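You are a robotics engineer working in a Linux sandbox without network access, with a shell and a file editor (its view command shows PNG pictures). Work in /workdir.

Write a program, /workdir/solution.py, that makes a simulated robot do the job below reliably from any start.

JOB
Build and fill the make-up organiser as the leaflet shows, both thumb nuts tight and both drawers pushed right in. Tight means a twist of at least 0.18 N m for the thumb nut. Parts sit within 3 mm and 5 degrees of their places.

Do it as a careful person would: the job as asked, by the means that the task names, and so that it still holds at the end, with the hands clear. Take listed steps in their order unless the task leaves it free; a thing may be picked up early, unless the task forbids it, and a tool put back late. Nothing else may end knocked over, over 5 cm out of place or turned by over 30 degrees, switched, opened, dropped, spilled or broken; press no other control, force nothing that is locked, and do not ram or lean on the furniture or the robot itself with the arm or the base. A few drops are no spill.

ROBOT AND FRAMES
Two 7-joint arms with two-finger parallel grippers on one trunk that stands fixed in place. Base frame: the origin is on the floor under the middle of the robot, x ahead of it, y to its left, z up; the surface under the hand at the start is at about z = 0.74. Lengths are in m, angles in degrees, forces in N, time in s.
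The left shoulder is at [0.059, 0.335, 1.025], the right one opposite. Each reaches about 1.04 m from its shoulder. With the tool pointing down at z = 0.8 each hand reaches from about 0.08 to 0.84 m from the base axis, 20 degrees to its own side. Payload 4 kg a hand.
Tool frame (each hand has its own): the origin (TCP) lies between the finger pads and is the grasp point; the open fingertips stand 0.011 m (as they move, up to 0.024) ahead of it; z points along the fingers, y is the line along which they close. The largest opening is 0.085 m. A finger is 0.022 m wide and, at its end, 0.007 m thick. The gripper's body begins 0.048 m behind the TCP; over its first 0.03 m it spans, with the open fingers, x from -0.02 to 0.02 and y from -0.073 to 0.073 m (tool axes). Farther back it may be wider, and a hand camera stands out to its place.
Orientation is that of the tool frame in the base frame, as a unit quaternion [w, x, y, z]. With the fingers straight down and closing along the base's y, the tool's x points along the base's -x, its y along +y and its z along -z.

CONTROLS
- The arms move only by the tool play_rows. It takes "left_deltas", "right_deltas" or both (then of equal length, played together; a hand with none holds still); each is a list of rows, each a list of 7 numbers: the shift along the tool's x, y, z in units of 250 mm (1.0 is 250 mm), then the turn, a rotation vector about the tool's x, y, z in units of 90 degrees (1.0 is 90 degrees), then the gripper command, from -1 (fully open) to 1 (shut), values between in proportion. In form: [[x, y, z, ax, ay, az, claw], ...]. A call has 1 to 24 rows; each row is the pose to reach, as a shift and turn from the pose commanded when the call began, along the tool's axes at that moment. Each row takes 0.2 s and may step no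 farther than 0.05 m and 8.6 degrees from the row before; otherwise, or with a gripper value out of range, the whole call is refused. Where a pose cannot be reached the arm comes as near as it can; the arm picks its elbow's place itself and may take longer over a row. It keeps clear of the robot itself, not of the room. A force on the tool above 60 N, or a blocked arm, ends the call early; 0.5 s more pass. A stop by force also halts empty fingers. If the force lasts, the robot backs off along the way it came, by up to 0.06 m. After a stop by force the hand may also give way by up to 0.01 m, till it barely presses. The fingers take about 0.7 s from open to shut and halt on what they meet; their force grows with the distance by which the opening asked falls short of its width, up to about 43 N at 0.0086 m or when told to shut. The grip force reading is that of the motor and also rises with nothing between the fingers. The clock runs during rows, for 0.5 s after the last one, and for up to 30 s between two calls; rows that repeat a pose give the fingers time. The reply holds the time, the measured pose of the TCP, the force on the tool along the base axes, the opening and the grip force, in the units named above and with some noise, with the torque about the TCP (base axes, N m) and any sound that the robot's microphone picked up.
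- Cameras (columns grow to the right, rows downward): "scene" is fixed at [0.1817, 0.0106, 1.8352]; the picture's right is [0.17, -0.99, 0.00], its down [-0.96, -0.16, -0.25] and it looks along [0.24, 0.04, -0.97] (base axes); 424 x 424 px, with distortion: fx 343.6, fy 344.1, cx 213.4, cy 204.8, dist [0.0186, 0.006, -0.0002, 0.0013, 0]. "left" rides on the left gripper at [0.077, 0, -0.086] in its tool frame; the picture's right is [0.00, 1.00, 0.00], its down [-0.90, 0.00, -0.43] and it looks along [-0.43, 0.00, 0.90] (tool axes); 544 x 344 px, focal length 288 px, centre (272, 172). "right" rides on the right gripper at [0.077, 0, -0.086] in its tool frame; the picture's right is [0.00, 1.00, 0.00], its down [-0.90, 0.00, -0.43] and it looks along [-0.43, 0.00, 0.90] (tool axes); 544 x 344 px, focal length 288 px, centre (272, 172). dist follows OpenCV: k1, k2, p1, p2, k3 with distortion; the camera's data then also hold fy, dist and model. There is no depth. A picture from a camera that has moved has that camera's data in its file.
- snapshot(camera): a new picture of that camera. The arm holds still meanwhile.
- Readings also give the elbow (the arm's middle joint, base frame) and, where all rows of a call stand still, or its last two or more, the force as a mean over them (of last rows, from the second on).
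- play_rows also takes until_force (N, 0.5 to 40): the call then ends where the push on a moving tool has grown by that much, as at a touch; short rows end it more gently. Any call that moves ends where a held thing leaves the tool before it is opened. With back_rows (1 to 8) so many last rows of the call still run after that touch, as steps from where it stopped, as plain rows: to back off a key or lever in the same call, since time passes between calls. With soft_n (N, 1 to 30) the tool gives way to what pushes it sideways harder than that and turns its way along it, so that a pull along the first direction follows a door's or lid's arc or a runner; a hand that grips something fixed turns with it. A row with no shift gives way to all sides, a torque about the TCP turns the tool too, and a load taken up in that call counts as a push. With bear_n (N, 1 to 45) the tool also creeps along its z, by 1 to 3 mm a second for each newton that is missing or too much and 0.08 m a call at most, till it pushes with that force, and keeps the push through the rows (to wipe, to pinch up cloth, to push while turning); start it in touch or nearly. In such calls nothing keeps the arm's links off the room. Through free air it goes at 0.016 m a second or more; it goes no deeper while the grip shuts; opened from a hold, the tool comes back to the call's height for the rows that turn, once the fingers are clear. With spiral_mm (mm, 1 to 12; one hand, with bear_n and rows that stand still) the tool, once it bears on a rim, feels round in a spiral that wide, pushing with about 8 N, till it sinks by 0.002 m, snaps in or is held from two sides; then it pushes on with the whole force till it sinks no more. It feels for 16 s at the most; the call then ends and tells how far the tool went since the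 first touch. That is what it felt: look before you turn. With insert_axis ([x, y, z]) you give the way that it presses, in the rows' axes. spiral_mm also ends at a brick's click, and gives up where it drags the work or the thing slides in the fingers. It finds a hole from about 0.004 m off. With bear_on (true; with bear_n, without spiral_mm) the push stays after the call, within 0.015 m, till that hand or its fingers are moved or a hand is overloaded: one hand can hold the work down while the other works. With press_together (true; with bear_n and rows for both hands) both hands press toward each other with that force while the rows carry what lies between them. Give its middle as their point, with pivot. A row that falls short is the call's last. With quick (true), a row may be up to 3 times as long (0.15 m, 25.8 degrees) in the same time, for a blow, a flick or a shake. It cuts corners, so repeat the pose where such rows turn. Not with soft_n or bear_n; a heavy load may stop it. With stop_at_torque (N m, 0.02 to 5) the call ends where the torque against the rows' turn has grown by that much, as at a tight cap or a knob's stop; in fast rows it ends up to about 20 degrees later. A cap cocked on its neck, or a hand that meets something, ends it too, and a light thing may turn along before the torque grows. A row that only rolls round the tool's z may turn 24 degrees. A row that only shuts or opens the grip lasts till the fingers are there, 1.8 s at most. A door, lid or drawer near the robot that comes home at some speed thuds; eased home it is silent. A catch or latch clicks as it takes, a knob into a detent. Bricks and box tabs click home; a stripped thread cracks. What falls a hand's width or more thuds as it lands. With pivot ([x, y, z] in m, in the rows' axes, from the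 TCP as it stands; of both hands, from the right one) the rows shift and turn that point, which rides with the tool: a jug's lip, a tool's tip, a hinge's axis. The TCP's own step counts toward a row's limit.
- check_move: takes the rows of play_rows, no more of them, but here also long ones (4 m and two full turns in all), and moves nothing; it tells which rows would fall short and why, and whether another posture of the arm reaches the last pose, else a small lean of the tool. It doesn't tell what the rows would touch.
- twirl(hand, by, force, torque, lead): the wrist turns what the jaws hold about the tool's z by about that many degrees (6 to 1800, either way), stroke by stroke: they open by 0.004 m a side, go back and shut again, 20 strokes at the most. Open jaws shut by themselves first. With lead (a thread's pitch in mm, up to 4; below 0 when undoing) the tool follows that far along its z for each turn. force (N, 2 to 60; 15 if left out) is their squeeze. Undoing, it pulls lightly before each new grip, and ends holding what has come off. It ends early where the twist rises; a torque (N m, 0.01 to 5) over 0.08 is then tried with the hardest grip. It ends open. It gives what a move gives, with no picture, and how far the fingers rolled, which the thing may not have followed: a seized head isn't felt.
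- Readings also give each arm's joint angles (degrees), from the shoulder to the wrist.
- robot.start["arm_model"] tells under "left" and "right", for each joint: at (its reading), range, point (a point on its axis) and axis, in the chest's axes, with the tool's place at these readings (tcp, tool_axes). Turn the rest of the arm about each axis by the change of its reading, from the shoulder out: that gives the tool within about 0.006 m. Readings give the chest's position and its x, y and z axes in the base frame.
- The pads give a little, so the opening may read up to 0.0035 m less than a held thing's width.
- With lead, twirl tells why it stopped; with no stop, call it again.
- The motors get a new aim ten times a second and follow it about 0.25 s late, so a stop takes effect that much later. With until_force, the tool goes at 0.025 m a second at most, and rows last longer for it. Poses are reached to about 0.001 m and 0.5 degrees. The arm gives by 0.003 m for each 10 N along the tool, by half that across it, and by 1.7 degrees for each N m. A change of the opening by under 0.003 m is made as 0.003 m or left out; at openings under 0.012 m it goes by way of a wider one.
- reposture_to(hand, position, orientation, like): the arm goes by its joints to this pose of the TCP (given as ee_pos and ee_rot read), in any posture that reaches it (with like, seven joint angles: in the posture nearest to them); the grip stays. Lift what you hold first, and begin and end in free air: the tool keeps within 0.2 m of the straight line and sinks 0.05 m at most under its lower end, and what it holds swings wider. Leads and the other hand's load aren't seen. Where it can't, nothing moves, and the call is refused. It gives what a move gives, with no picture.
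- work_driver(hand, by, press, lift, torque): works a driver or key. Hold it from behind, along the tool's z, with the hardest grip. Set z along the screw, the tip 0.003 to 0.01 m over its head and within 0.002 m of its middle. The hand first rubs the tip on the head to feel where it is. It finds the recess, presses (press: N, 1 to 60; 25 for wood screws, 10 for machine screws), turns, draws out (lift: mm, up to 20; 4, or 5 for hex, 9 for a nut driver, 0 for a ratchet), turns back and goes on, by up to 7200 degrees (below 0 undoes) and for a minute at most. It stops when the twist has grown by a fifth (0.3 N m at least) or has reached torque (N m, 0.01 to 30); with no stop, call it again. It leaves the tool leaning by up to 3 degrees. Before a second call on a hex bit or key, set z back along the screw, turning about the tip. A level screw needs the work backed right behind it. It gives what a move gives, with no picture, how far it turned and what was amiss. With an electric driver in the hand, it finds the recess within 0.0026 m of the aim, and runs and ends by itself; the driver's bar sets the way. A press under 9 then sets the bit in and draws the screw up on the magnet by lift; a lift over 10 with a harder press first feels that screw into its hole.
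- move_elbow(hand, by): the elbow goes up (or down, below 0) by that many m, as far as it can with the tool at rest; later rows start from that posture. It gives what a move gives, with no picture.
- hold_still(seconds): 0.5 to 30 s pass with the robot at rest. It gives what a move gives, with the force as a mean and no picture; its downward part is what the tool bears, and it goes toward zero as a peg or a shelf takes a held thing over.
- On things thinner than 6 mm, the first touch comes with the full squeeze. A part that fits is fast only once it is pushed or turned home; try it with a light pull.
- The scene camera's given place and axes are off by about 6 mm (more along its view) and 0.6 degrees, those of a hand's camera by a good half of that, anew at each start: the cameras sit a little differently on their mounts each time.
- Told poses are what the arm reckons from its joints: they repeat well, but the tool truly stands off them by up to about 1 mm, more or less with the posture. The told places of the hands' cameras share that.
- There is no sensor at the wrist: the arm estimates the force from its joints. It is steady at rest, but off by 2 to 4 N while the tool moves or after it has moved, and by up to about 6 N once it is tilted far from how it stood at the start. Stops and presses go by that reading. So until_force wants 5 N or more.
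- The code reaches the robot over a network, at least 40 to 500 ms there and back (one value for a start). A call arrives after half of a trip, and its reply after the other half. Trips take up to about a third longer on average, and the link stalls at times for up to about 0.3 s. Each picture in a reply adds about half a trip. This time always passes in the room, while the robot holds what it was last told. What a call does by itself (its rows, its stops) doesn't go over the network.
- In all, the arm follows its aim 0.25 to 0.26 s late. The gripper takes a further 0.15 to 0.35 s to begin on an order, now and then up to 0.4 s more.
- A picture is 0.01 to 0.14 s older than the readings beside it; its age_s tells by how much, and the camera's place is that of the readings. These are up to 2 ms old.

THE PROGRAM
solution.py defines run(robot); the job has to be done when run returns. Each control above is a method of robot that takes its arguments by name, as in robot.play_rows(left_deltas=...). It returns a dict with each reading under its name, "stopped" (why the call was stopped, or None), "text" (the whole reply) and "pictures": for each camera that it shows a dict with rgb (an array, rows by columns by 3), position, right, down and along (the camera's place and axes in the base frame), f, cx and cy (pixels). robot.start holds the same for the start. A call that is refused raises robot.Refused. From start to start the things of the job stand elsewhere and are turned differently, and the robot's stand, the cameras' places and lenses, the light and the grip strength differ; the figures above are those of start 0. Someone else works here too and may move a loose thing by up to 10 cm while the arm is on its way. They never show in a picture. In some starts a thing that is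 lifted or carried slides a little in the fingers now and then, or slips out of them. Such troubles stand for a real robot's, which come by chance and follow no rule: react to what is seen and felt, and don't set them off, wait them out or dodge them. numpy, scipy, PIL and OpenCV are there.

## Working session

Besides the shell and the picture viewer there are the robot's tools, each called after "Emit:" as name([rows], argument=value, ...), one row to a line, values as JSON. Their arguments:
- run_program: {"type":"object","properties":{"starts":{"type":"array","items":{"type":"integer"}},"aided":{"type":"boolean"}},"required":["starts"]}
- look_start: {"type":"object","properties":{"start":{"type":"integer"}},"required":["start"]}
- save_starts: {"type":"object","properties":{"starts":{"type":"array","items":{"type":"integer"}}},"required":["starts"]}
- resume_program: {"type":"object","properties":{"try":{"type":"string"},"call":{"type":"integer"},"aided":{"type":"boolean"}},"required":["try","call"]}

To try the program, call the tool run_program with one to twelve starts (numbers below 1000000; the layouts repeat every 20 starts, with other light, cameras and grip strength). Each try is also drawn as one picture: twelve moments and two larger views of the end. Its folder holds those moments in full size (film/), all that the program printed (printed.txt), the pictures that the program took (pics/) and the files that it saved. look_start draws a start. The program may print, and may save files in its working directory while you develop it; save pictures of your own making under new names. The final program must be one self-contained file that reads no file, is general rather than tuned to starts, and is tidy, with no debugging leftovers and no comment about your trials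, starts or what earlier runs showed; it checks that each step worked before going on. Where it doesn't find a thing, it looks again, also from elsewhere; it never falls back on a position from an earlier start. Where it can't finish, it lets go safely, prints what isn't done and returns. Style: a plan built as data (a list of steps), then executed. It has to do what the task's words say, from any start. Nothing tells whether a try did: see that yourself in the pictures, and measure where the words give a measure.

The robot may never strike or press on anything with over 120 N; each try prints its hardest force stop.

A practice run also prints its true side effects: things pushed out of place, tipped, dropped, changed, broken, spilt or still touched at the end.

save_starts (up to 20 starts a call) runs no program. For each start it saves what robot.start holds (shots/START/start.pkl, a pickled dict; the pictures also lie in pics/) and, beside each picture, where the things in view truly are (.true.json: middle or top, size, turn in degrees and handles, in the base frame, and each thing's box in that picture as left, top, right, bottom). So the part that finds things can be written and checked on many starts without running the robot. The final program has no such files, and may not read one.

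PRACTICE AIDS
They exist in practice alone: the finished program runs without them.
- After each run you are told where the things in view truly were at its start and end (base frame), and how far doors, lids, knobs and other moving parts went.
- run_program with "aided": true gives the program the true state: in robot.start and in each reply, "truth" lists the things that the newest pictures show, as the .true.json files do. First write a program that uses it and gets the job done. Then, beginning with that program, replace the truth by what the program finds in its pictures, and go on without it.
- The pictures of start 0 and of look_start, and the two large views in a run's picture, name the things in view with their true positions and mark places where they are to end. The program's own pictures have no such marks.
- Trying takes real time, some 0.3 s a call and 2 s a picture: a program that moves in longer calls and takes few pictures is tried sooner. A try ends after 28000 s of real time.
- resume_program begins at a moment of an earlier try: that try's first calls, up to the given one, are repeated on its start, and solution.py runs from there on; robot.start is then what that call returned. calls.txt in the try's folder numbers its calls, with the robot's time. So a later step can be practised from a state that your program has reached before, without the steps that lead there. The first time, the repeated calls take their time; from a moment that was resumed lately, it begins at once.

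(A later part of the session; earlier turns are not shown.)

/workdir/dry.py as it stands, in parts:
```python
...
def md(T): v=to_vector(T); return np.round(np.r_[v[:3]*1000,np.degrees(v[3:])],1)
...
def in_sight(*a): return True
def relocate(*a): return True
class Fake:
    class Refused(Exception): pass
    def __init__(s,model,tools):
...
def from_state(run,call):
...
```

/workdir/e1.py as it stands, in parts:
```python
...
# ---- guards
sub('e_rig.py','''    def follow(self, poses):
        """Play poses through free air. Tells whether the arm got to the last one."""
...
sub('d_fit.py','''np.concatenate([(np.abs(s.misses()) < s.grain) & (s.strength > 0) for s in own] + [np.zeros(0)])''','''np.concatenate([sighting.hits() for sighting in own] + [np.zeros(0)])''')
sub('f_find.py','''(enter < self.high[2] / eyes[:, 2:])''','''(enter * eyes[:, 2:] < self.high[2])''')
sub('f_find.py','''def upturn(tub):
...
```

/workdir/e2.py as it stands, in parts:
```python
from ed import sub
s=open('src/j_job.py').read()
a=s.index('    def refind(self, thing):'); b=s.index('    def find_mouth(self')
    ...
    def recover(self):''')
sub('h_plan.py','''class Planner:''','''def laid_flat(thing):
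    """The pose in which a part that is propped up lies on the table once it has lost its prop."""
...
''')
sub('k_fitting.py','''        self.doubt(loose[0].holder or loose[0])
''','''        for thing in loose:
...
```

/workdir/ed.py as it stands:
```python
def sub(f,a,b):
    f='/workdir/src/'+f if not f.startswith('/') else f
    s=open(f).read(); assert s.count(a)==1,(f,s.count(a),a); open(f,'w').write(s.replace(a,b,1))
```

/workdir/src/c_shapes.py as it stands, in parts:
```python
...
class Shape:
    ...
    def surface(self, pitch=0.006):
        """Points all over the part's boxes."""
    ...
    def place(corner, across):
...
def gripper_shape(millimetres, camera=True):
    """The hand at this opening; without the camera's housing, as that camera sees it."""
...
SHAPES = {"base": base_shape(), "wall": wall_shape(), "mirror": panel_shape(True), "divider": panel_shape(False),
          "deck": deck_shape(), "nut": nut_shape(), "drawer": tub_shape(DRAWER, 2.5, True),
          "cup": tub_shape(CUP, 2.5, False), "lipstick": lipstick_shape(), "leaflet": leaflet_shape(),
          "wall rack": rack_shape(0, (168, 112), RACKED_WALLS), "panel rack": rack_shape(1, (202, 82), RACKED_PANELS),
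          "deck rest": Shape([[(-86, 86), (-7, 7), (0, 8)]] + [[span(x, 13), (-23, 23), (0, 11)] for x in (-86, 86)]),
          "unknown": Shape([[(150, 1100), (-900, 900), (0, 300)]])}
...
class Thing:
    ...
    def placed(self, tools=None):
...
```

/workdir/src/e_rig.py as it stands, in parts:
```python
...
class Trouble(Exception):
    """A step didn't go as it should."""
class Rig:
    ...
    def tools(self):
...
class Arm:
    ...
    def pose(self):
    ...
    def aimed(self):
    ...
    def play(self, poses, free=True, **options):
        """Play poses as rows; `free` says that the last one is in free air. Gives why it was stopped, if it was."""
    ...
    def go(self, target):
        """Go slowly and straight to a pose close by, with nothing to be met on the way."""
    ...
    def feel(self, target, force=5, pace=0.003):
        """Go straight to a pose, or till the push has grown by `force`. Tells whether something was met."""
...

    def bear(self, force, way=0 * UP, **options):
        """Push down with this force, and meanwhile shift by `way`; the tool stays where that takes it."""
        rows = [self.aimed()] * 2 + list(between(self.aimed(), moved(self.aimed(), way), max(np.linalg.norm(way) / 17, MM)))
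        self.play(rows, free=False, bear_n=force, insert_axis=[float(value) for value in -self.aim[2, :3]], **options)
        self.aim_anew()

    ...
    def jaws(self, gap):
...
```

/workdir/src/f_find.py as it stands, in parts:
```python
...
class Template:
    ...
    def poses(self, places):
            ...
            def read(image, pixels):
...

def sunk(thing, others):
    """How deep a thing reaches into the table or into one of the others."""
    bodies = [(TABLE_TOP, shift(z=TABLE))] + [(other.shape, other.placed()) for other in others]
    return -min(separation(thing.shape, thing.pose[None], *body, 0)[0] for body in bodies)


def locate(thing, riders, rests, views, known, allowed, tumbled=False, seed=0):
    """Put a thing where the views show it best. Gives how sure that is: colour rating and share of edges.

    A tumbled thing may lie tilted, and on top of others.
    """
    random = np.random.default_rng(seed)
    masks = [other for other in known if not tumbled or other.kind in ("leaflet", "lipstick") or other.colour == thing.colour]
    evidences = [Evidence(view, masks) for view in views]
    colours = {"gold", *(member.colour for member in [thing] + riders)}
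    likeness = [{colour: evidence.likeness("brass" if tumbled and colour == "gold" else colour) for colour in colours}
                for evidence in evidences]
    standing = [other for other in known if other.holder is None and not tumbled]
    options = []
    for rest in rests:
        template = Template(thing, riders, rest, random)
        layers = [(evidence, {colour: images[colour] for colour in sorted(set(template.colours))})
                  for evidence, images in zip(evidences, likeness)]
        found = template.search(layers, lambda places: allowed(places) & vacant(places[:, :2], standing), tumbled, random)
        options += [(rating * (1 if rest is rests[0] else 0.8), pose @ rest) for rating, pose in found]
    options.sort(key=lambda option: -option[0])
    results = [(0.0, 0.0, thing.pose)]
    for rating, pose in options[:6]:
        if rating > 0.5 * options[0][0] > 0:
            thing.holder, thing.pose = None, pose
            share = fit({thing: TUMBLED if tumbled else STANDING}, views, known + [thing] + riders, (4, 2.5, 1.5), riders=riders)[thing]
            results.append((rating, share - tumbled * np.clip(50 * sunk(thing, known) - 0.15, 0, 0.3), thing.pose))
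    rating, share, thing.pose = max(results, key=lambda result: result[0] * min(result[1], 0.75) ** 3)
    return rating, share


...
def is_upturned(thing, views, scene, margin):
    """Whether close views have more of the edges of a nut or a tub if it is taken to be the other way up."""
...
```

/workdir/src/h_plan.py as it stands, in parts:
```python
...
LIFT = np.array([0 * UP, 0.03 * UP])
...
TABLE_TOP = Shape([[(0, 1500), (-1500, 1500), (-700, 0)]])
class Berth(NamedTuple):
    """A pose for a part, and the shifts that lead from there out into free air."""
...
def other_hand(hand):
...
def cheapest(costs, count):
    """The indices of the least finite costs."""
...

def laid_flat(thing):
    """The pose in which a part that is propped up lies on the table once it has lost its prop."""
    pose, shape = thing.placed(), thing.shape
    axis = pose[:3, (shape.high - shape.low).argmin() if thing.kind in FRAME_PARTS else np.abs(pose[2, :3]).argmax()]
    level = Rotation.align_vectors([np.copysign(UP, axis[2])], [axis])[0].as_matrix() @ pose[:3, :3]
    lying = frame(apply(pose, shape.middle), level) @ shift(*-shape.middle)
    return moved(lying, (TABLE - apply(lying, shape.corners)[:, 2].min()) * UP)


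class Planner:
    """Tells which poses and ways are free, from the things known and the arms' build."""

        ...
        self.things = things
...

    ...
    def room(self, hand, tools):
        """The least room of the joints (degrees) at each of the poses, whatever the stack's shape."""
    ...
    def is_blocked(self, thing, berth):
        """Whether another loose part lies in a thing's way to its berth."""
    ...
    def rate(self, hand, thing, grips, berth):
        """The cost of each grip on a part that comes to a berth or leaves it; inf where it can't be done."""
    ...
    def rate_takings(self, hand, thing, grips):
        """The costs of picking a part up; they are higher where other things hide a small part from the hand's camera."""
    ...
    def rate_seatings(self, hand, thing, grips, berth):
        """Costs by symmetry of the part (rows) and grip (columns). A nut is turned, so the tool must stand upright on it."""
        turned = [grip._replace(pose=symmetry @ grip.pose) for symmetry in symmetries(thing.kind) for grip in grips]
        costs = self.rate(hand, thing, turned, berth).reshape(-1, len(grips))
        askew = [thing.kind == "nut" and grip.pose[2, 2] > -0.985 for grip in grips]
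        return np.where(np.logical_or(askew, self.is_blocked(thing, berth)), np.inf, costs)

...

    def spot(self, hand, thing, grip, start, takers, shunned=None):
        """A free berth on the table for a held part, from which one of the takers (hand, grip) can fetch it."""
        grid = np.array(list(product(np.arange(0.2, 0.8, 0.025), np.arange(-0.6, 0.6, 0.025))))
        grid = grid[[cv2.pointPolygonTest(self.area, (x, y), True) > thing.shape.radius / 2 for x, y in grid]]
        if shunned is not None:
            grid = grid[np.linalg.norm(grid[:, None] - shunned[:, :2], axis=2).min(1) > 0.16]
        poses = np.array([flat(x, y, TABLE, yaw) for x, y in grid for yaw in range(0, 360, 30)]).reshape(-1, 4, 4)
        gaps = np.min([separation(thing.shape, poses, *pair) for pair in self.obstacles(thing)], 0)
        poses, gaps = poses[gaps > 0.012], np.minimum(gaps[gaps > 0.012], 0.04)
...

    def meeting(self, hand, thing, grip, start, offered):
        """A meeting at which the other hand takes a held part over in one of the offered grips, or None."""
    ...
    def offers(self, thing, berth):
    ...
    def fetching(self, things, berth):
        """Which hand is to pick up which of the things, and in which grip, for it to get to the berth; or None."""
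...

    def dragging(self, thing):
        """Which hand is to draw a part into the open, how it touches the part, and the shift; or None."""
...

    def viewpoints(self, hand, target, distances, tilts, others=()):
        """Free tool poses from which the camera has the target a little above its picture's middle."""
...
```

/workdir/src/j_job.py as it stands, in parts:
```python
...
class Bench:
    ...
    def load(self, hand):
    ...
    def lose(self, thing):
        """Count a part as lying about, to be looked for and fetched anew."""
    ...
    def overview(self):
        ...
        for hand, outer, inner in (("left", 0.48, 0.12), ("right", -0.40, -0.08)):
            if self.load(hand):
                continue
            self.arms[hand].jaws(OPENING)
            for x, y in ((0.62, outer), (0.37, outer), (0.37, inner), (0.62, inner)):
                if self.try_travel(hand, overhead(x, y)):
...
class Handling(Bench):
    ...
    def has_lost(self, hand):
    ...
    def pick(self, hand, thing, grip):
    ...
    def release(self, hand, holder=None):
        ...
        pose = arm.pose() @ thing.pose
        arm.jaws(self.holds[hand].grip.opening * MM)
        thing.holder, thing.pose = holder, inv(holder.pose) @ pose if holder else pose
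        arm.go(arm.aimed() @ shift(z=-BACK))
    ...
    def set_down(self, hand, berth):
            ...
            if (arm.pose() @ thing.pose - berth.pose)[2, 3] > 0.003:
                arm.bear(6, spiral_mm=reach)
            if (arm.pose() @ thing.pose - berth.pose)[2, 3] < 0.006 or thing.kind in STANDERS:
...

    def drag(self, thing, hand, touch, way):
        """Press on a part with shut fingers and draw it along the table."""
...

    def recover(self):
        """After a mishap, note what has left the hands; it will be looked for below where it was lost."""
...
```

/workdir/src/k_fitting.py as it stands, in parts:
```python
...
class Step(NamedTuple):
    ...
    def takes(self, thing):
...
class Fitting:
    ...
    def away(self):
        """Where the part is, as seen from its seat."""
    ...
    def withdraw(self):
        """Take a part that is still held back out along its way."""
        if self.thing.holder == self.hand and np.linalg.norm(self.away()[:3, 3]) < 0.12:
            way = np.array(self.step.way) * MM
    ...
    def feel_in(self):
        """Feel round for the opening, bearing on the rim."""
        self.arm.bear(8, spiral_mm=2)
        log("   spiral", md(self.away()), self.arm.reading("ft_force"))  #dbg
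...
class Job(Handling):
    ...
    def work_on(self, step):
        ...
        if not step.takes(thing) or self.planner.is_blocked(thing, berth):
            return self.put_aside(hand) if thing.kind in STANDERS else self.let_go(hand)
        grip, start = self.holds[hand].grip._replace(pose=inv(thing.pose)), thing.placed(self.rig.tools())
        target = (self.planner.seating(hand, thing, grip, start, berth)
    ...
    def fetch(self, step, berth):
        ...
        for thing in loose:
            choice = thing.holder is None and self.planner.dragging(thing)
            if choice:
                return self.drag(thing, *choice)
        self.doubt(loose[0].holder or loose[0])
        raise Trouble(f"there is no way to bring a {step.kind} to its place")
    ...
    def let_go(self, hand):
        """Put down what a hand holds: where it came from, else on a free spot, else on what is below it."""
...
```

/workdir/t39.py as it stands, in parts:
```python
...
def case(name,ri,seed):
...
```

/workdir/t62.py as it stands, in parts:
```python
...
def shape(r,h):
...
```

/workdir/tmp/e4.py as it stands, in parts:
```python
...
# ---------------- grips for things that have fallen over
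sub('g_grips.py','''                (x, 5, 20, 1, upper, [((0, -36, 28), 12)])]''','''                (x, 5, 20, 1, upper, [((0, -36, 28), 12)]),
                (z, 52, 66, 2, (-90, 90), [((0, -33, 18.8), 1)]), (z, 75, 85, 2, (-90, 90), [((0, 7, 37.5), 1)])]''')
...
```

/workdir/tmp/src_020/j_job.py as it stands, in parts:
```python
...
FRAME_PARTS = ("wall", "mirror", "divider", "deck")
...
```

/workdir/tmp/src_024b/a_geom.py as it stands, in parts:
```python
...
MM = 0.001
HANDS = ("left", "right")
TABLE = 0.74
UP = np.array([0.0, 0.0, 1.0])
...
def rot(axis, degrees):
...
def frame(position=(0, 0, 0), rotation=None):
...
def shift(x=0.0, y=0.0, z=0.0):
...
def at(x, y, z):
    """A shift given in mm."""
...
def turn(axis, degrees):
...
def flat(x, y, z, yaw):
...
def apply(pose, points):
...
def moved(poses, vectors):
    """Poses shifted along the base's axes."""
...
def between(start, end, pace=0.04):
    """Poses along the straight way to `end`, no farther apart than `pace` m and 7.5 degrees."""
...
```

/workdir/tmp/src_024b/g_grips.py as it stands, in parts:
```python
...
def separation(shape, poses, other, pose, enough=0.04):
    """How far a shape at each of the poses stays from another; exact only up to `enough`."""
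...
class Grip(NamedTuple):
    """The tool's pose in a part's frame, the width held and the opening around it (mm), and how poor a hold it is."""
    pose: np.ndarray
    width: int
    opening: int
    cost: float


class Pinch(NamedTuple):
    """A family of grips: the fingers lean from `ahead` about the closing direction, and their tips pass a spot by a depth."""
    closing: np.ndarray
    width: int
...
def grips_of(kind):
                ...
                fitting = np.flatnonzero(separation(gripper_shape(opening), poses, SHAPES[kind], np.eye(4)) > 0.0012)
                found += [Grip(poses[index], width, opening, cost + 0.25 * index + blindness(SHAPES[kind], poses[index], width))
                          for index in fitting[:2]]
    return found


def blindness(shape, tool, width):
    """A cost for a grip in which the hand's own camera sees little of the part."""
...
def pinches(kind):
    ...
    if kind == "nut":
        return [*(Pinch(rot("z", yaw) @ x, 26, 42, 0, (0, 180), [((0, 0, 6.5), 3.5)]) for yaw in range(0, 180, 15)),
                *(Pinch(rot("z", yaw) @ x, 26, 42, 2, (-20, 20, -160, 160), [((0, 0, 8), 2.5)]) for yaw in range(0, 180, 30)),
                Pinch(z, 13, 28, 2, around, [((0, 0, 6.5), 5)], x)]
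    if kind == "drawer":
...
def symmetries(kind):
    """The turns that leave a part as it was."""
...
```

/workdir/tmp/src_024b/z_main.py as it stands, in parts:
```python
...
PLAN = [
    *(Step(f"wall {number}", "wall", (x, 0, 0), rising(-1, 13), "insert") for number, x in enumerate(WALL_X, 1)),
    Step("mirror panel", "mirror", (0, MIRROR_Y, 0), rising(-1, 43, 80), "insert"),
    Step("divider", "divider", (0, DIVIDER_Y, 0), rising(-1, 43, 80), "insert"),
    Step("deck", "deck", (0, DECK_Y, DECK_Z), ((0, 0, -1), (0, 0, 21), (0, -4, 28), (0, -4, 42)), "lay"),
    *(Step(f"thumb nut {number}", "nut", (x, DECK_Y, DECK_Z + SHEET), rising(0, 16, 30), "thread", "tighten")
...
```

```bash
cd /workdir && sed -n '/^513 /,/^524 /p' runs/025_start2/calls.log | cut -c1-190 | sed -E 's/q\[.*//' ; cat > e3.py <<'E'
from ed import sub
def cut(f,a,b):
    s=open('src/'+f).read(); i=s.index(a); j=s.index(b,i); open('src/'+f,'w').write(s[:i]+s[j:])
cut('h_plan.py','def laid_flat(thing):','class Planner:')
cut('h_plan.py','    def dragging(self','    def viewpoints(self')
cut('j_job.py','    def drag(self','    def recover(self')
sub('e_rig.py','''    def bear(self, force, way=0 * UP, **options):
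        """Push down with this force, and meanwhile shift by `way`; the tool stays where that takes it."""
        rows = [self.aimed()] * 2 + list(between(self.aimed(), moved(self.aimed(), way), max(np.linalg.norm(way) / 17, MM)))
        self.play(rows, free=False, bear_n=force, insert_axis=[float(value) for value in -self.aim[2, :3]], **options)
''','''    def spiral(self, force, width):
        """Push down with this force and feel round for an opening; the tool stays where that takes it."""
        down = [float(value) for value in -self.aim[2, :3]]
        self.play([self.aimed()] * 3, free=False, bear_n=force, insert_axis=down, spiral_mm=width)
''')
sub('j_job.py','arm.bear(6, spiral_mm=reach)','arm.spiral(6, reach)')
sub('k_fitting.py','self.arm.bear(8, spiral_mm=2)','self.arm.spiral(8, 2)')
# grips
sub('g_grips.py','''    """The tool's pose in a part's frame, the width held and the opening around it (mm), and how poor a hold it is."""
    pose: np.ndarray
    width: int
    opening: int
    cost: float
''','''    """The tool's pose in a part's frame, the width held and the opening around it (mm), and how poor a hold it is.

    One that isn't firm will do for carrying the part, but not for putting it in.
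    """
    pose: np.ndarray
    width: int
    opening: int
    cost: float
    firm: bool = True
''')
sub('g_grips.py','''                found += [Grip(poses[index], width, opening, cost + 0.25 * index + blindness(SHAPES[kind], poses[index], width))
                          for index in fitting[:2]]
    return found
''','''                found += [Grip(poses[index], width, opening, cost + 0.25 * index + blindness(SHAPES[kind], poses[index], width),
                               kind not in FRAME_PARTS or np.abs(closing).max() > 0.996) for index in fitting[:2]]
    return found


@lru_cache(None)
def makeshift_grips(kind):
    """The usual grips, also a little to the side or less deep, to lift a part out of a tight place."""
    grips = [grip._replace(pose=grip.pose @ at(aside, 0, -less), cost=grip.cost + abs(aside) / 6 + less, firm=False)
             for grip, aside, less in product(grips_of(kind), (0, -6, 6), (0, 1.3))]
    return [grip for grip in grips if separation(gripper_shape(grip.opening), grip.pose[None], SHAPES[kind], np.eye(4))[0] > 0.0012]
''')
sub('h_plan.py','''        askew = [thing.kind == "nut" and grip.pose[2, 2] > -0.985 for grip in grips]
        return np.where(np.logical_or(askew, self.is_blocked(thing, berth)), np.inf, costs)''','''        unfit = [not grip.firm or thing.kind == "nut" and grip.pose[2, 2] > -0.985 for grip in grips]
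        return np.where(np.logical_or(unfit, self.is_blocked(thing, berth)), np.inf, costs)''')
sub('h_plan.py','''    def spot(self, hand, thing, grip, start, takers, shunned=None):
        """A free berth on the table for a held part, from which one of the takers (hand, grip) can fetch it."""''','''    def spot(self, hand, thing, grip, start, takers, shunned=None, stance=np.eye(4)):
        """A free berth on the table for a held part, from which one of the takers (hand, grip) can fetch it."""''')
sub('h_plan.py','''for yaw in range(0, 360, 30)]).reshape(-1, 4, 4)
        gaps = np.min([separation(thing.shape, poses, *pair)''','''for yaw in range(0, 360, 30)]).reshape(-1, 4, 4) @ stance
        gaps = np.min([separation(thing.shape, poses, *pair)''')
sub('h_plan.py','''    def meeting(self, hand''','''    def open_spot(self, hand, thing, grip, start):
        """A free berth at which a held part is laid down as it hangs, within reach of both hands if that can be."""
        hanging = frame(rotation=start[:3, :3]) @ shift(*-thing.shape.middle)
        lowest = min(apply(hanging, thing.shape.surface())[:, 2].min(),
                     apply(hanging @ grip.pose, gripper_shape(grip.width).surface(0.02))[:, 2].min() - 0.004)
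        spots = (self.spot(hand, thing, grip, start, [(taker, grip)], stance=shift(z=-lowest) @ hanging)
                 for taker in (other_hand(hand), hand))
        return next(filter(None, spots), None)

    def meeting(self, hand''')
sub('h_plan.py','''    def viewpoints(self''','''    def shifting(self, thing):
        """Which hand can at least lift a part and lay it down in the open, and in which grip; or None."""
        grips = makeshift_grips(thing.kind)
        costs = np.array([self.rate_takings(hand, thing, grips) for hand in HANDS])
        for side, index in cheapest(costs, 40)[::4]:
            if self.open_spot(HANDS[side], thing, grips[index], moved(thing.placed(), LIFT[-1])):
                return HANDS[side], thing, grips[index]
        return None

    def viewpoints(self''')
sub('k_fitting.py','''            choice = thing.holder is None and self.planner.dragging(thing)
            if choice:
                return self.drag(thing, *choice)
''','''            choice = thing.holder is None and self.planner.shifting(thing)
            if choice:
                return self.pick(*choice)
''')
sub('k_fitting.py','''            self.let_go(hand)
            raise Trouble(f"the {step.kind} can't be brought''','''            spot = (thing in self.strays or not grip.firm) and self.planner.open_spot(hand, thing, grip, start)
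            if spot:
                self.set_down(hand, spot)
                self.lose(thing)
            self.let_go(hand)
            raise Trouble(f"the {step.kind} can't be brought''')
sub('k_fitting.py','''        if self.load(hand):
            self.arms[hand].feel(moved(self.arms[hand].aimed(), -0.4 * UP), pace=0.005)
            self.release(hand)
''','''        if self.load(hand):
            self.leave_below(hand)
''')
sub('k_fitting.py','''        if self.thing.holder == self.hand and np.linalg.norm(self.away()[:3, 3]) < 0.12:''','''        if self.thing.holder == self.hand and not self.job.has_lost(self.hand) and np.linalg.norm(self.away()[:3, 3]) < 0.12:''')
sub('j_job.py','''        arm.jaws(self.holds[hand].grip.opening * MM)
        thing.holder, thing.pose = holder''','''        arm.jaws(max(self.holds[hand].grip.opening * MM, arm.gap() + 0.005))
        thing.holder, thing.pose = holder''')
s=open('src/j_job.py').read(); i=s.index('    def recover(self)')
open('src/j_job.py','w').write(s[:i]+'''    def leave_below(self, hand):
        """Lower what a hand holds till it touches something, and let go of it there."""
        thing = self.load(hand)
        self.arms[hand].feel(moved(self.arms[hand].aimed(), -0.4 * UP), pace=0.005)
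        self.release(hand)
        self.lose(thing)

    def recover(self):
        """After a mishap, note what has left the hands, and put down what hangs in them in an unknown way."""
        for hand, arm in self.arms.items():
            if self.load(hand):
                self.rig.call("hold_still", seconds=1)
            if not self.has_lost(hand):
                continue
            self.planner.ignored = [self.load(hand)]
            with suppress(Trouble):
                if arm.gap() > 0.0012:
                    self.leave_below(hand)
                else:
                    self.lose(self.load(hand))
                    arm.go(arm.aimed() @ shift(z=-0.03))
''')
sub('f_find.py','''def sunk(thing, others):
    """How deep a thing reaches into the table or into one of the others."""
    bodies = [(TABLE_TOP, shift(z=TABLE))] + [(other.shape, other.placed()) for other in others]
    return -min(separation(thing.shape, thing.pose[None], *body, 0)[0] for body in bodies)''','''def unlikeliness(thing, others):
    """A penalty for a pose that reaches into the table or into one of the others, or that touches none of them."""
    bodies = [(TABLE_TOP, shift(z=TABLE))] + [(other.shape, other.placed()) for other in others]
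    gap = min(separation(thing.shape, thing.pose[None], *body)[0] for body in bodies)
    return np.clip(50 * abs(gap) - 0.15, 0, 0.3)''')
sub('f_find.py','''share - tumbled * np.clip(50 * sunk(thing, known) - 0.15, 0, 0.3), thing.pose))''','''share - (unlikeliness(thing, known) if tumbled else 0), thing.pose))''')
E
python e3.py && python mk.py && export OMP_NUM_THREADS=1 && cat > t67.py <<'E'
import sys; B=sys.argv[1:]; sys.argv=['x']
exec(open('dry.py').read().split("if __name__=='__main__':")[0])
for spec in B:
    run,call,name=spec.split(':'); job=from_state(run,call); P=job.planner; step=next(s for s in PLAN if s.name==name)
    t=[t for t in job.things if step.takes(t) and t.holder is None][-1]; t0=time.time()
    berth = Berth(job.base.pose @ at(*step.seat), np.array(step.way) * MM @ job.base.pose[:3, :3].T)
    f=P.fetching([t],berth); c=P.shifting(t); g=makeshift_grips(t.kind); print(spec,'fetch',bool(f),len(g),[np.isfinite(P.rate_takings(h,t,g)).sum() for h in HANDS],c and (c[0],md(c[2].pose),md(P.open_spot(c[0],t,c[2],moved(t.pose,LIFT[-1])).pose)),round(time.time()-t0,1))
E
python t67.py "024_start5:190:wall 4" "024_start10:194:wall 4" 024_start2:313:deck 024_start5:453:deck "024_start7:420:thumb nut 2" 025_start2:615:deck
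```

```text
513 924.9 play_rows right {'right_deltas': 4, 'until_force': 5} p[496.1, -101.6, 814.5] F[-2.5, 0.2, 0.3] M[-0.2, -0.01, 0.14] g0.056/25.5 
514 929.5 play_rows right {'right_deltas': 3, 'bear_n': 8, 'insert_axis': [-0.001160411946240919, -0.2566711182469777, 0.9664981068279239], 'spiral_mm': 2} p[500.1, -100.5, 808.7] F[-5.8, 0.
515 930.5 hold_still None {'seconds': 0.5}  
518 932.8 play_rows right {'right_deltas': 6, 'until_force': 15} p[495.9, -100.4, 818.3] F[-3.6, 0.1, -0.5] M[-0.07, -0.13, -0.15] g0.0211/25.3 
519 934.7 play_rows right {'right_deltas': 7, 'until_force': 15} p[488.6, -100.0, 838.6] F[2.5, -0.1, 0.4] M[-0.09, -0.5, -0.07] g0.0051/23.7 
520 935.9 play_rows right {'right_deltas': 3, 'until_force': 15} p[485.5, -100.2, 844.6] F[-1.1, -1.4, 0.2] M[0.14, -0.01, 0.02] g0.0051/23.6 
521 937.4 hold_still None {'seconds': 1}  
522 939.2 play_rows right {'right_deltas': 4, 'until_force': 20} p[475.6, -100.6, 872.5] F[-2.2, -0.4, -1.4] M[-0.16, -0.2, -0.13] g0.0051/24.3 
523 943.0 play_rows right {'right_deltas': 16} p[386.2, -581.0, 1107.0] F[-2.3, -1.4, 1.1] M[0.22, 0.04, 0.14] g0.0048/24.5 
524 944.6 play_rows left {'left_deltas': 5} p[489.5, 128.7, 1089.6] F[0.5, 1.6, 1.1] M[-0.09, 0.38, -0.03] g0.0851/0.0 
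024_start5:190:wall 4 fetch False 2268 [np.int64(2), np.int64(0)] ('left', array([-14.9,  13. ,  37.5,  69.3,  69.3,  69.3]), array([ 583.2,   57.5,  752.6,  124.3,   22.5, -126.6])) 2.1
024_start10:194:wall 4 fetch False 2268 [np.int64(0), np.int64(0)] None 0.5
024_start2:313:deck fetch False 3016 [np.int64(42), np.int64(42)] None 6.2
024_start5:453:deck fetch True 3016 [np.int64(70), np.int64(24)] None 4.0
024_start7:420:thumb nut 2 fetch False 720 [np.int64(0), np.int64(6)] ('right', array([  6. ,  -0. ,  26.8, 180. ,  -0. ,   0. ]), array([625. ,  -0. , 741. ,   0. ,   0. ,  93.8])) 3.4
025_start2:615:deck fetch False 3016 [np.int64(0), np.int64(0)] None 1.2
```

```bash
cd /workdir && export OMP_NUM_THREADS=1 && python - <<'E'
from ed import sub
sub('h_plan.py','''(x, y), True) > thing.shape.radius / 2 for x, y in grid]]''','''(x, y), True) > min(thing.shape.radius / 2, 0.035) for x, y in grid]]''')
sub('h_plan.py','''        poses = np.array([flat(x, y, TABLE, yaw) for x, y in grid for yaw in range(0, 360, 30)]).reshape(-1, 4, 4) @ stance
''','''        turns = np.array([turn("z", yaw) @ stance for yaw in range(0, 360, 15 if thing.kind in FRAME_PARTS else 30)])
        poses = np.array([shift(x, y, TABLE) @ turns for x, y in grid]).reshape(-1, 4, 4)
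''')
E
python t67.py 024_start2:313:deck 024_start5:453:deck; cat t39.py | head -50
```

```text
024_start2:313:deck fetch False 3016 [np.int64(42), np.int64(42)] ('left', array([-100. ,    2.9,   16.1,  168. ,    0. ,    0. ]), array([399.3,  50. , 749.7,  12.8,  12.4,  87.3])) 4.6
024_start5:453:deck fetch True 3016 [np.int64(70), np.int64(24)] ('left', array([-155. ,    2.9,   13.5,  165. ,    0. ,    0. ]), array([499.3,  25.1, 750.8,  13.2,  11.2,  81. ])) 3.1
import sys; A=sys.argv[1:]
exec(open('t30.py').read().split("if __name__=='__main__':\n    job")[0])
def case(name,ri,seed):
    rnd=np.random.default_rng(seed); n=int(rnd.integers(20)); job,step=build(n,name)
    t=next(t for t in job.things if step.takes(t) and t.holder is not job.base); a=t.placed()[:3,3]; b=(job.base.pose@at(*step.seat))[:3,3]
    rests=rests_of(t.kind)+{'cup':[shift(z=.098)@turn('x',180)]}.get(t.kind,[]); rest=rests[ri]; job.origins[t]=t.placed()
    H=np.full((500,900),TABLE)
    for shape,pose in job.planner.obstacles(t):
        q=apply(pose,shape.surface(.0015)); np.maximum.at(H,((q[:,0]/.002).astype(int).clip(0,499),((q[:,1]+.9)/.002).astype(int).clip(0,899)),q[:,2])
    H=cv2.dilate(H,np.ones((2,2))); pts=apply(rest,t.shape.surface(.003)); c=apply(rest,t.shape.middle); pts=pts-c
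    from scipy.optimize import minimize
    while 1:
        p=a+(b-a)*rnd.random()+rnd.normal(0,.045,3); yaw=rnd.uniform(0,360) if t.shape.radius<.1 else yaw_of(t.placed())+rnd.normal(0,35)
        def R(v): return Rotation.from_rotvec([v[0],v[1],0]).as_matrix()@rot('z',yaw)
        def height(v):
            q=pts@R(v).T+[p[0]+v[2]*.1,p[1]+v[3]*.1,0]; return (H[(q[:,0]/.002).astype(int).clip(0,499),((q[:,1]+.9)/.002).astype(int).clip(0,899)]-q[:,2]).max()
        v=np.zeros(4); best=height(v)
        for k in range(1500):
            w=v+rnd.normal(0,.03 if k<1000 else .004,4)*(rnd.random(4)<.6); h=height(w)
            if h<best-.03*np.linalg.norm(w[2:]-v[2:]): v,best=w,h
        P=frame((p[0]+v[2]*.1,p[1]+v[3]*.1,best),R(v))@shift(*-c)@rest
        if np.linalg.norm(v[:2])<.9 and best<TABLE+(.1 if t.shape.radius>.07 else c[2]+.02): break
    t.holder,t.pose=None,P; job.strays.append(t); OUT.clear(); return job,step,t,n
if __name__=='__main__':
  N=int(A[0])
  for spec in A[1:]:
    name,ris=spec.split(':')
    for ri in map(int,ris):
        res=[]; t0=time.time()
        for seed in range(N):
            job,step,t,n=case(name,ri,seed); doubt=job.doubt
            def quitter(x): raise KeyError
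            job.doubt=quitter
            try: job.carry_out([step]); ok=t.holder is job.base
            except (Trouble,KeyError): ok=False
            res.append(str(sum(o[0] in 'LR' for o in OUT)) if ok else 'X')
        print(name,ri,''.join(res),'%.0fs'%(time.time()-t0),flush=True)
```

```bash
cd /workdir && export OMP_NUM_THREADS=1 && python - <<'E'
s=open('t39.py').read()
s=s.replace("            job.doubt=quitter\n","""            job.doubt=quitter
            def lose(thing):
                pose,shape=thing.placed(job.rig.tools()),thing.shape
                axis=pose[:3,(shape.high-shape.low).argmin() if thing.kind in FRAME_PARTS else np.abs(pose[2,:3]).argmax()]
                level=Rotation.align_vectors([np.copysign(UP,axis[2])],[axis])[0].as_matrix()@pose[:3,:3]
                lying=frame(apply(pose,shape.middle),level)@shift(*-shape.middle); thing.holder=None; thing.pose=moved(lying,(TABLE-apply(lying,shape.corners)[:,2].min())*UP); OUT.append('*')
            job.lose=lose
""").replace("res.append(str(sum(o[0] in 'LR' for o in OUT)) if ok else 'X')","res.append((str(sum(o[0] in 'LR' for o in OUT)) if ok else 'X')+'*'*('*' in OUT))")
open('t39.py','w').write(s)
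s=open('dry.py').read()
s=s.replace("def relocate(*a): return True","def relocate(*a): return True\ndef is_upturned(*a): return False\nEFFORT=25")
open('dry.py','w').write(s)
E
(timeout 570 python t39.py 14 'deck:1' 'divider:0' > tmp/o1 2>&1 & timeout 570 python t39.py 14 'thumb nut 1:012' 'mirror panel:01' > tmp/o2 2>&1; wait); tail -n 8 tmp/o1 tmp/o2
```

```text
==> tmp/o1 <==
deck 1 11111221111112 36s
divider 0 22222222222221 25s

==> tmp/o2 <==
thumb nut 1 0 X111X111121111 49s
thumb nut 1 1 X222X22223X222 84s
thumb nut 1 2 X222XX2XXXX23X 109s
mirror panel 0 222222222222X2 30s
mirror panel 1 22222222222222 22s
```

```bash
cd /workdir && export OMP_NUM_THREADS=1 && cat > t69.py <<'E'
import sys; B=sys.argv[1:]; sys.argv=['x','0']
exec(open('t39.py').read().split("if __name__=='__main__':\n  N")[0])
name,ri=B[0].split(':')
for seed in map(int,B[1:]):
    job,step,t,n=case(name,int(ri),seed); P=job.planner; g=grips_of(t.kind); m=makeshift_grips(t.kind)
    berth = Berth(job.base.pose @ at(*step.seat), np.array(step.way) * MM @ job.base.pose[:3, :3].T)
    near={o.kind:round(1000*separation(t.shape,t.pose[None],o.shape,o.placed())[0]) for o in job.things if o is not t and separation(t.shape,t.pose[None],o.shape,o.placed())[0]<.035}
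    f=P.fetching([t],berth)
    print(seed,n,np.round(t.pose[:3,3]*1000),np.round(t.pose[:3,2],2),near,'takes',[int(np.isfinite(P.rate_takings(h,t,g)).sum()) for h in HANDS],[int(np.isfinite(P.rate_takings(h,t,m)).sum()) for h in HANDS],'offers',[len(v) for v in P.offers(t,berth).values()],'fetch',f and (f[0],md(f[2].pose)),flush=True)
E
(python t69.py 'thumb nut 1:2' 0 4 5 7 > tmp/o1 2>&1 & python t69.py 'thumb nut 1:2' 8 9 10 13 > tmp/o2 2>&1; wait); cat tmp/o1 tmp/o2
```

```text
0 17 [ 349. -209.  760.] [-0.52 -0.85 -0.  ] {'panel rack': 0} takes [0, 0] [0, 0] offers [24, 24] fetch None
4 14 [663.  25. 752.] [0.7  0.71 0.  ] {'base': 5, 'mirror': 21, 'wall': 18} takes [0, 0] [0, 0] offers [24, 0] fetch None
5 13 [414. 193. 752.] [0.67 0.74 0.  ] {'base': 4, 'deck': 31, 'wall': 34} takes [0, 0] [0, 0] offers [24, 0] fetch None
7 18 [485. -95. 752.] [-0.86 -0.51  0.  ] {'base': 2, 'deck': 32, 'wall': 14} takes [0, 0] [0, 0] offers [24, 24] fetch None
8 14 [482. 217. 752.] [0.63 0.77 0.  ] {'base': 8, 'deck': 32, 'wall': 18} takes [0, 0] [0, 0] offers [24, 0] fetch None
9 8 [ 446. -237.  752.] [-0.51 -0.86  0.  ] {'panel rack': 3, 'nut': 27} takes [0, 0] [0, 0] offers [24, 0] fetch None
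10 15 [ 572. -329.  752.] [ 0.75 -0.66  0.  ] {'panel rack': 1} takes [0, 0] [0, 0] offers [0, 24] fetch None
13 17 [348. 117. 752.] [0.94 0.33 0.  ] {'base': 31} takes [0, 0] [0, 0] offers [24, 24] fetch None
```

```bash
cd /workdir && export OMP_NUM_THREADS=1 && python - <<'E'
from ed import sub
sub('g_grips.py','''        return [*(Pinch(rot("z", yaw) @ x, 26, 42, 0, (0, 180), [((0, 0, 6.5), 3.5)]) for yaw in range(0, 180, 15)),
                *(Pinch(rot("z", yaw) @ x, 26, 42, 2, (-20, 20, -160, 160), [((0, 0, 8), 2.5)]) for yaw in range(0, 180, 30)),
                Pinch(z, 13, 28, 2, around, [((0, 0, 6.5), 5)], x)]''','''        slants = ((0, (0, 180), 6.5, 3.5), (2, (-20, 20, -160, 160), 8, 2.5), (3, (-45, 45, -135, 135), 8.5, 0.5),
                  (3, (-110, -90, -70, 70, 90, 110), 8.5, 5))
        return [*(Pinch(rot("z", yaw) @ x, 26, 42, cost, leans, [((0, 0, height), depth)])
                  for cost, leans, height, depth in slants for yaw in range(0, 180, 15)),
                Pinch(z, 13, 28, 2, around, [((0, 0, 6.5), 5)], x)]''')
sub('h_plan.py','''        turned = [grip._replace(pose=symmetry @ grip.pose) for symmetry in symmetries(thing.kind) for grip in grips]
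        costs = self.rate(hand, thing, turned, berth).reshape(-1, len(grips))
        unfit = [not grip.firm or thing.kind == "nut" and grip.pose[2, 2] > -0.985 for grip in grips]
        return np.where(np.logical_or(unfit, self.is_blocked(thing, berth)), np.inf, costs)''','''        turns = symmetries(thing.kind)
        apt = [index for index, grip in enumerate(grips) if grip.firm and (thing.kind != "nut" or grip.pose[2, 2] < -0.985)]
        costs = np.full((len(turns), len(grips)), np.inf)
        if apt and not self.is_blocked(thing, berth):
            turned = [grips[index]._replace(pose=symmetry @ grips[index].pose) for symmetry in turns for index in apt]
            costs[:, apt] = self.rate(hand, thing, turned, berth).reshape(len(turns), -1)
        return costs''')
E
(timeout 570 python t39.py 14 'thumb nut 1:2' > tmp/o1 2>&1 & timeout 570 python t39.py 14 'thumb nut 1:01' > tmp/o2 2>&1; wait); tail -n 8 tmp/o1 tmp/o2
```

```text
==> tmp/o1 <==
thumb nut 1 2 X222XX2XXXX23X 82s

==> tmp/o2 <==
thumb nut 1 0 X111X111121111 37s
thumb nut 1 1 X222X22223X222 54s
```

```bash
cd /workdir && export OMP_NUM_THREADS=1 && python t69.py 'thumb nut 1:2' 5 9 13 && cat > t70.py <<'E'
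exec(open('t69.py').read().split("for seed in")[0])
job,step,t,n=case(name,int(ri),int(B[1])); P=job.planner; g=grips_of(t.kind); print(len(g),md(t.pose))
tools=t.pose@np.array([x.pose for x in g]); ok=np.flatnonzero(tools[:,2,2]<-.9)
for i in ok[:10]:
    T=tools[i][None]; print(md(g[i].pose),g[i].width,[round(P.room(h,T)[0]) for h in HANDS],{o.kind:round(1000*s,1) for o in job.things if o is not t and (s:=separation(gripper_shape(g[i].opening),T,o.shape,o.placed())[0])<.004},round(1000*separation(gripper_shape(g[i].width),T,TABLE_TOP,shift(z=TABLE))[0],1))
E
python t70.py 'thumb nut 1:2' 13
```

```text
5 13 [414. 193. 752.] [0.67 0.74 0.  ] {'base': 4, 'deck': 31, 'wall': 34} takes [0, 0] [0, 0] offers [24, 0] fetch None
9 8 [ 446. -237.  752.] [-0.51 -0.86  0.  ] {'panel rack': 3, 'nut': 27} takes [0, 0] [4, 2] offers [24, 0] fetch None
13 17 [348. 117. 752.] [0.94 0.33 0.  ] {'base': 31} takes [6, 7] [40, 47] offers [24, 24] fetch None
408 [348.1 117.2 752.2  59.   83.3  83.3]
[  0.   17.7   2.1  54.3  54.3 -77.6] 26 [6, 10] {} 3.8
[  0.   17.7   2.1  54.3 -54.3  77.6] 26 [6, 10] {} 3.8
[  0.   18.8   8.5  69.3  69.3 -69.3] 26 [11, 20] {} 7.2
[  0.   18.8   8.5  69.3 -69.3  69.3] 26 [11, 33] {} 7.2
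[  0.   17.7  14.9  83.7  83.7 -58.6] 26 [10, 10] {'deck': np.float64(-3.8), 'wall': np.float64(3.0)} 3.8
[  0.   17.7  14.9  83.7 -83.7  58.6] 26 [30, 26] {'deck': np.float64(-3.8), 'divider': np.float64(-13.8), 'wall': np.float64(3.0)} 3.8
[ -4.6  17.1   2.1  45.5  59.2 -64.9] 26 [20, -40] {} -1.3
[ -4.6  17.1   2.1  63.1 -48.4  90.1] 26 [20, -40] {} -1.3
[ -4.9  18.2   8.5  58.1  75.7 -58.1] 26 [29, -8] {} 2.1
[ -4.9  18.2   8.5  80.2 -61.5  80.2] 26 [29, 20] {} 2.1
```

```bash
cd /workdir && export OMP_NUM_THREADS=1 && python - <<'E'
from ed import sub
sub('g_grips.py','''(3, (-45, 45, -135, 135), 8.5, 0.5)''','''(3, (-42, 42, -138, 138), 9.2, 0)''')
s=open('t39.py').read()
s=s.replace("        print(name,ri,''.join(res)","            if not ok and os.environ.get('WHY'): print('  ',seed,' '.join(OUT)[:200])\n        print(name,ri,''.join(res)")
open('t39.py','w').write(s)
E
WHY=1 timeout 570 python t39.py 14 'thumb nut 1:2'
```

```text
   0 Rnu
   4 Rnu (down) Lnu
   5 Lnu
   7 Rnu
   8 Rnu (down) Lnu
   9 Rnu (down) Lnu
   10 Rnu
   13 Rnu
thumb nut 1 2 X222XX2XXXX23X 79s
```

```bash
cd /workdir; ls; wc -l src/*.py; ls runs | tail -5
```

```text
__pycache__
dev_kin.py
devlib.py
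dry.py
dump.py
e1.py
e2.py
e3.py
ed.py
ev.sh
exp_lib.py
exp_main.py
lg.sh
mk.py
mkdrop.py
mont.py
mv.py
mv2.py
pics
rect.py
runs
shots
solution.py
src
start0
summ.py
t1.py
t10.py
t11.py
t12.py
t13.py
t14.py
t15.py
t16.py
t17.py
t18.py
t19.py
t2.py
t20.py
t21.py
t22.py
t23.py
t24.py
t25.py
t26.py
t27.py
t28.py
t29.py
t3.py
t30.py
t31.py
t32.py
t33.py
t34.py
t35.py
t36.py
t37.py
t38.py
t39.py
t4.py
t40.py
t41.py
t42.py
t43.py
t44.py
t45.py
t46.py
t47.py
t48.py
t49.py
t5.py
t50.py
t51.py
t52.py
t53.py
t54.py
t55.py
t56.py
t57.py
t58.py
t59.py
t6.py
t60.py
t61.py
t62.py
t63.py
t64.py
t65.py
t66.py
t67.py
t68.py
t69.py
t7.py
t70.py
t8.py
t9.py
tmp
vw.py
x1.py
x2.py
x3.py
x4.py
x5.py
x6.py
x7.py
x8.py
    94 src/a_geom.py
    62 src/b_arm.py
   301 src/c_shapes.py
   265 src/d_fit.py
   165 src/e_rig.py
   311 src/f_find.py
   161 src/g_grips.py
   344 src/h_plan.py
   504 src/j_job.py
   473 src/k_fitting.py
    41 src/z_main.py
  2721 total
024_start6
024_start7
024_start8
024_start9
025_start2
```

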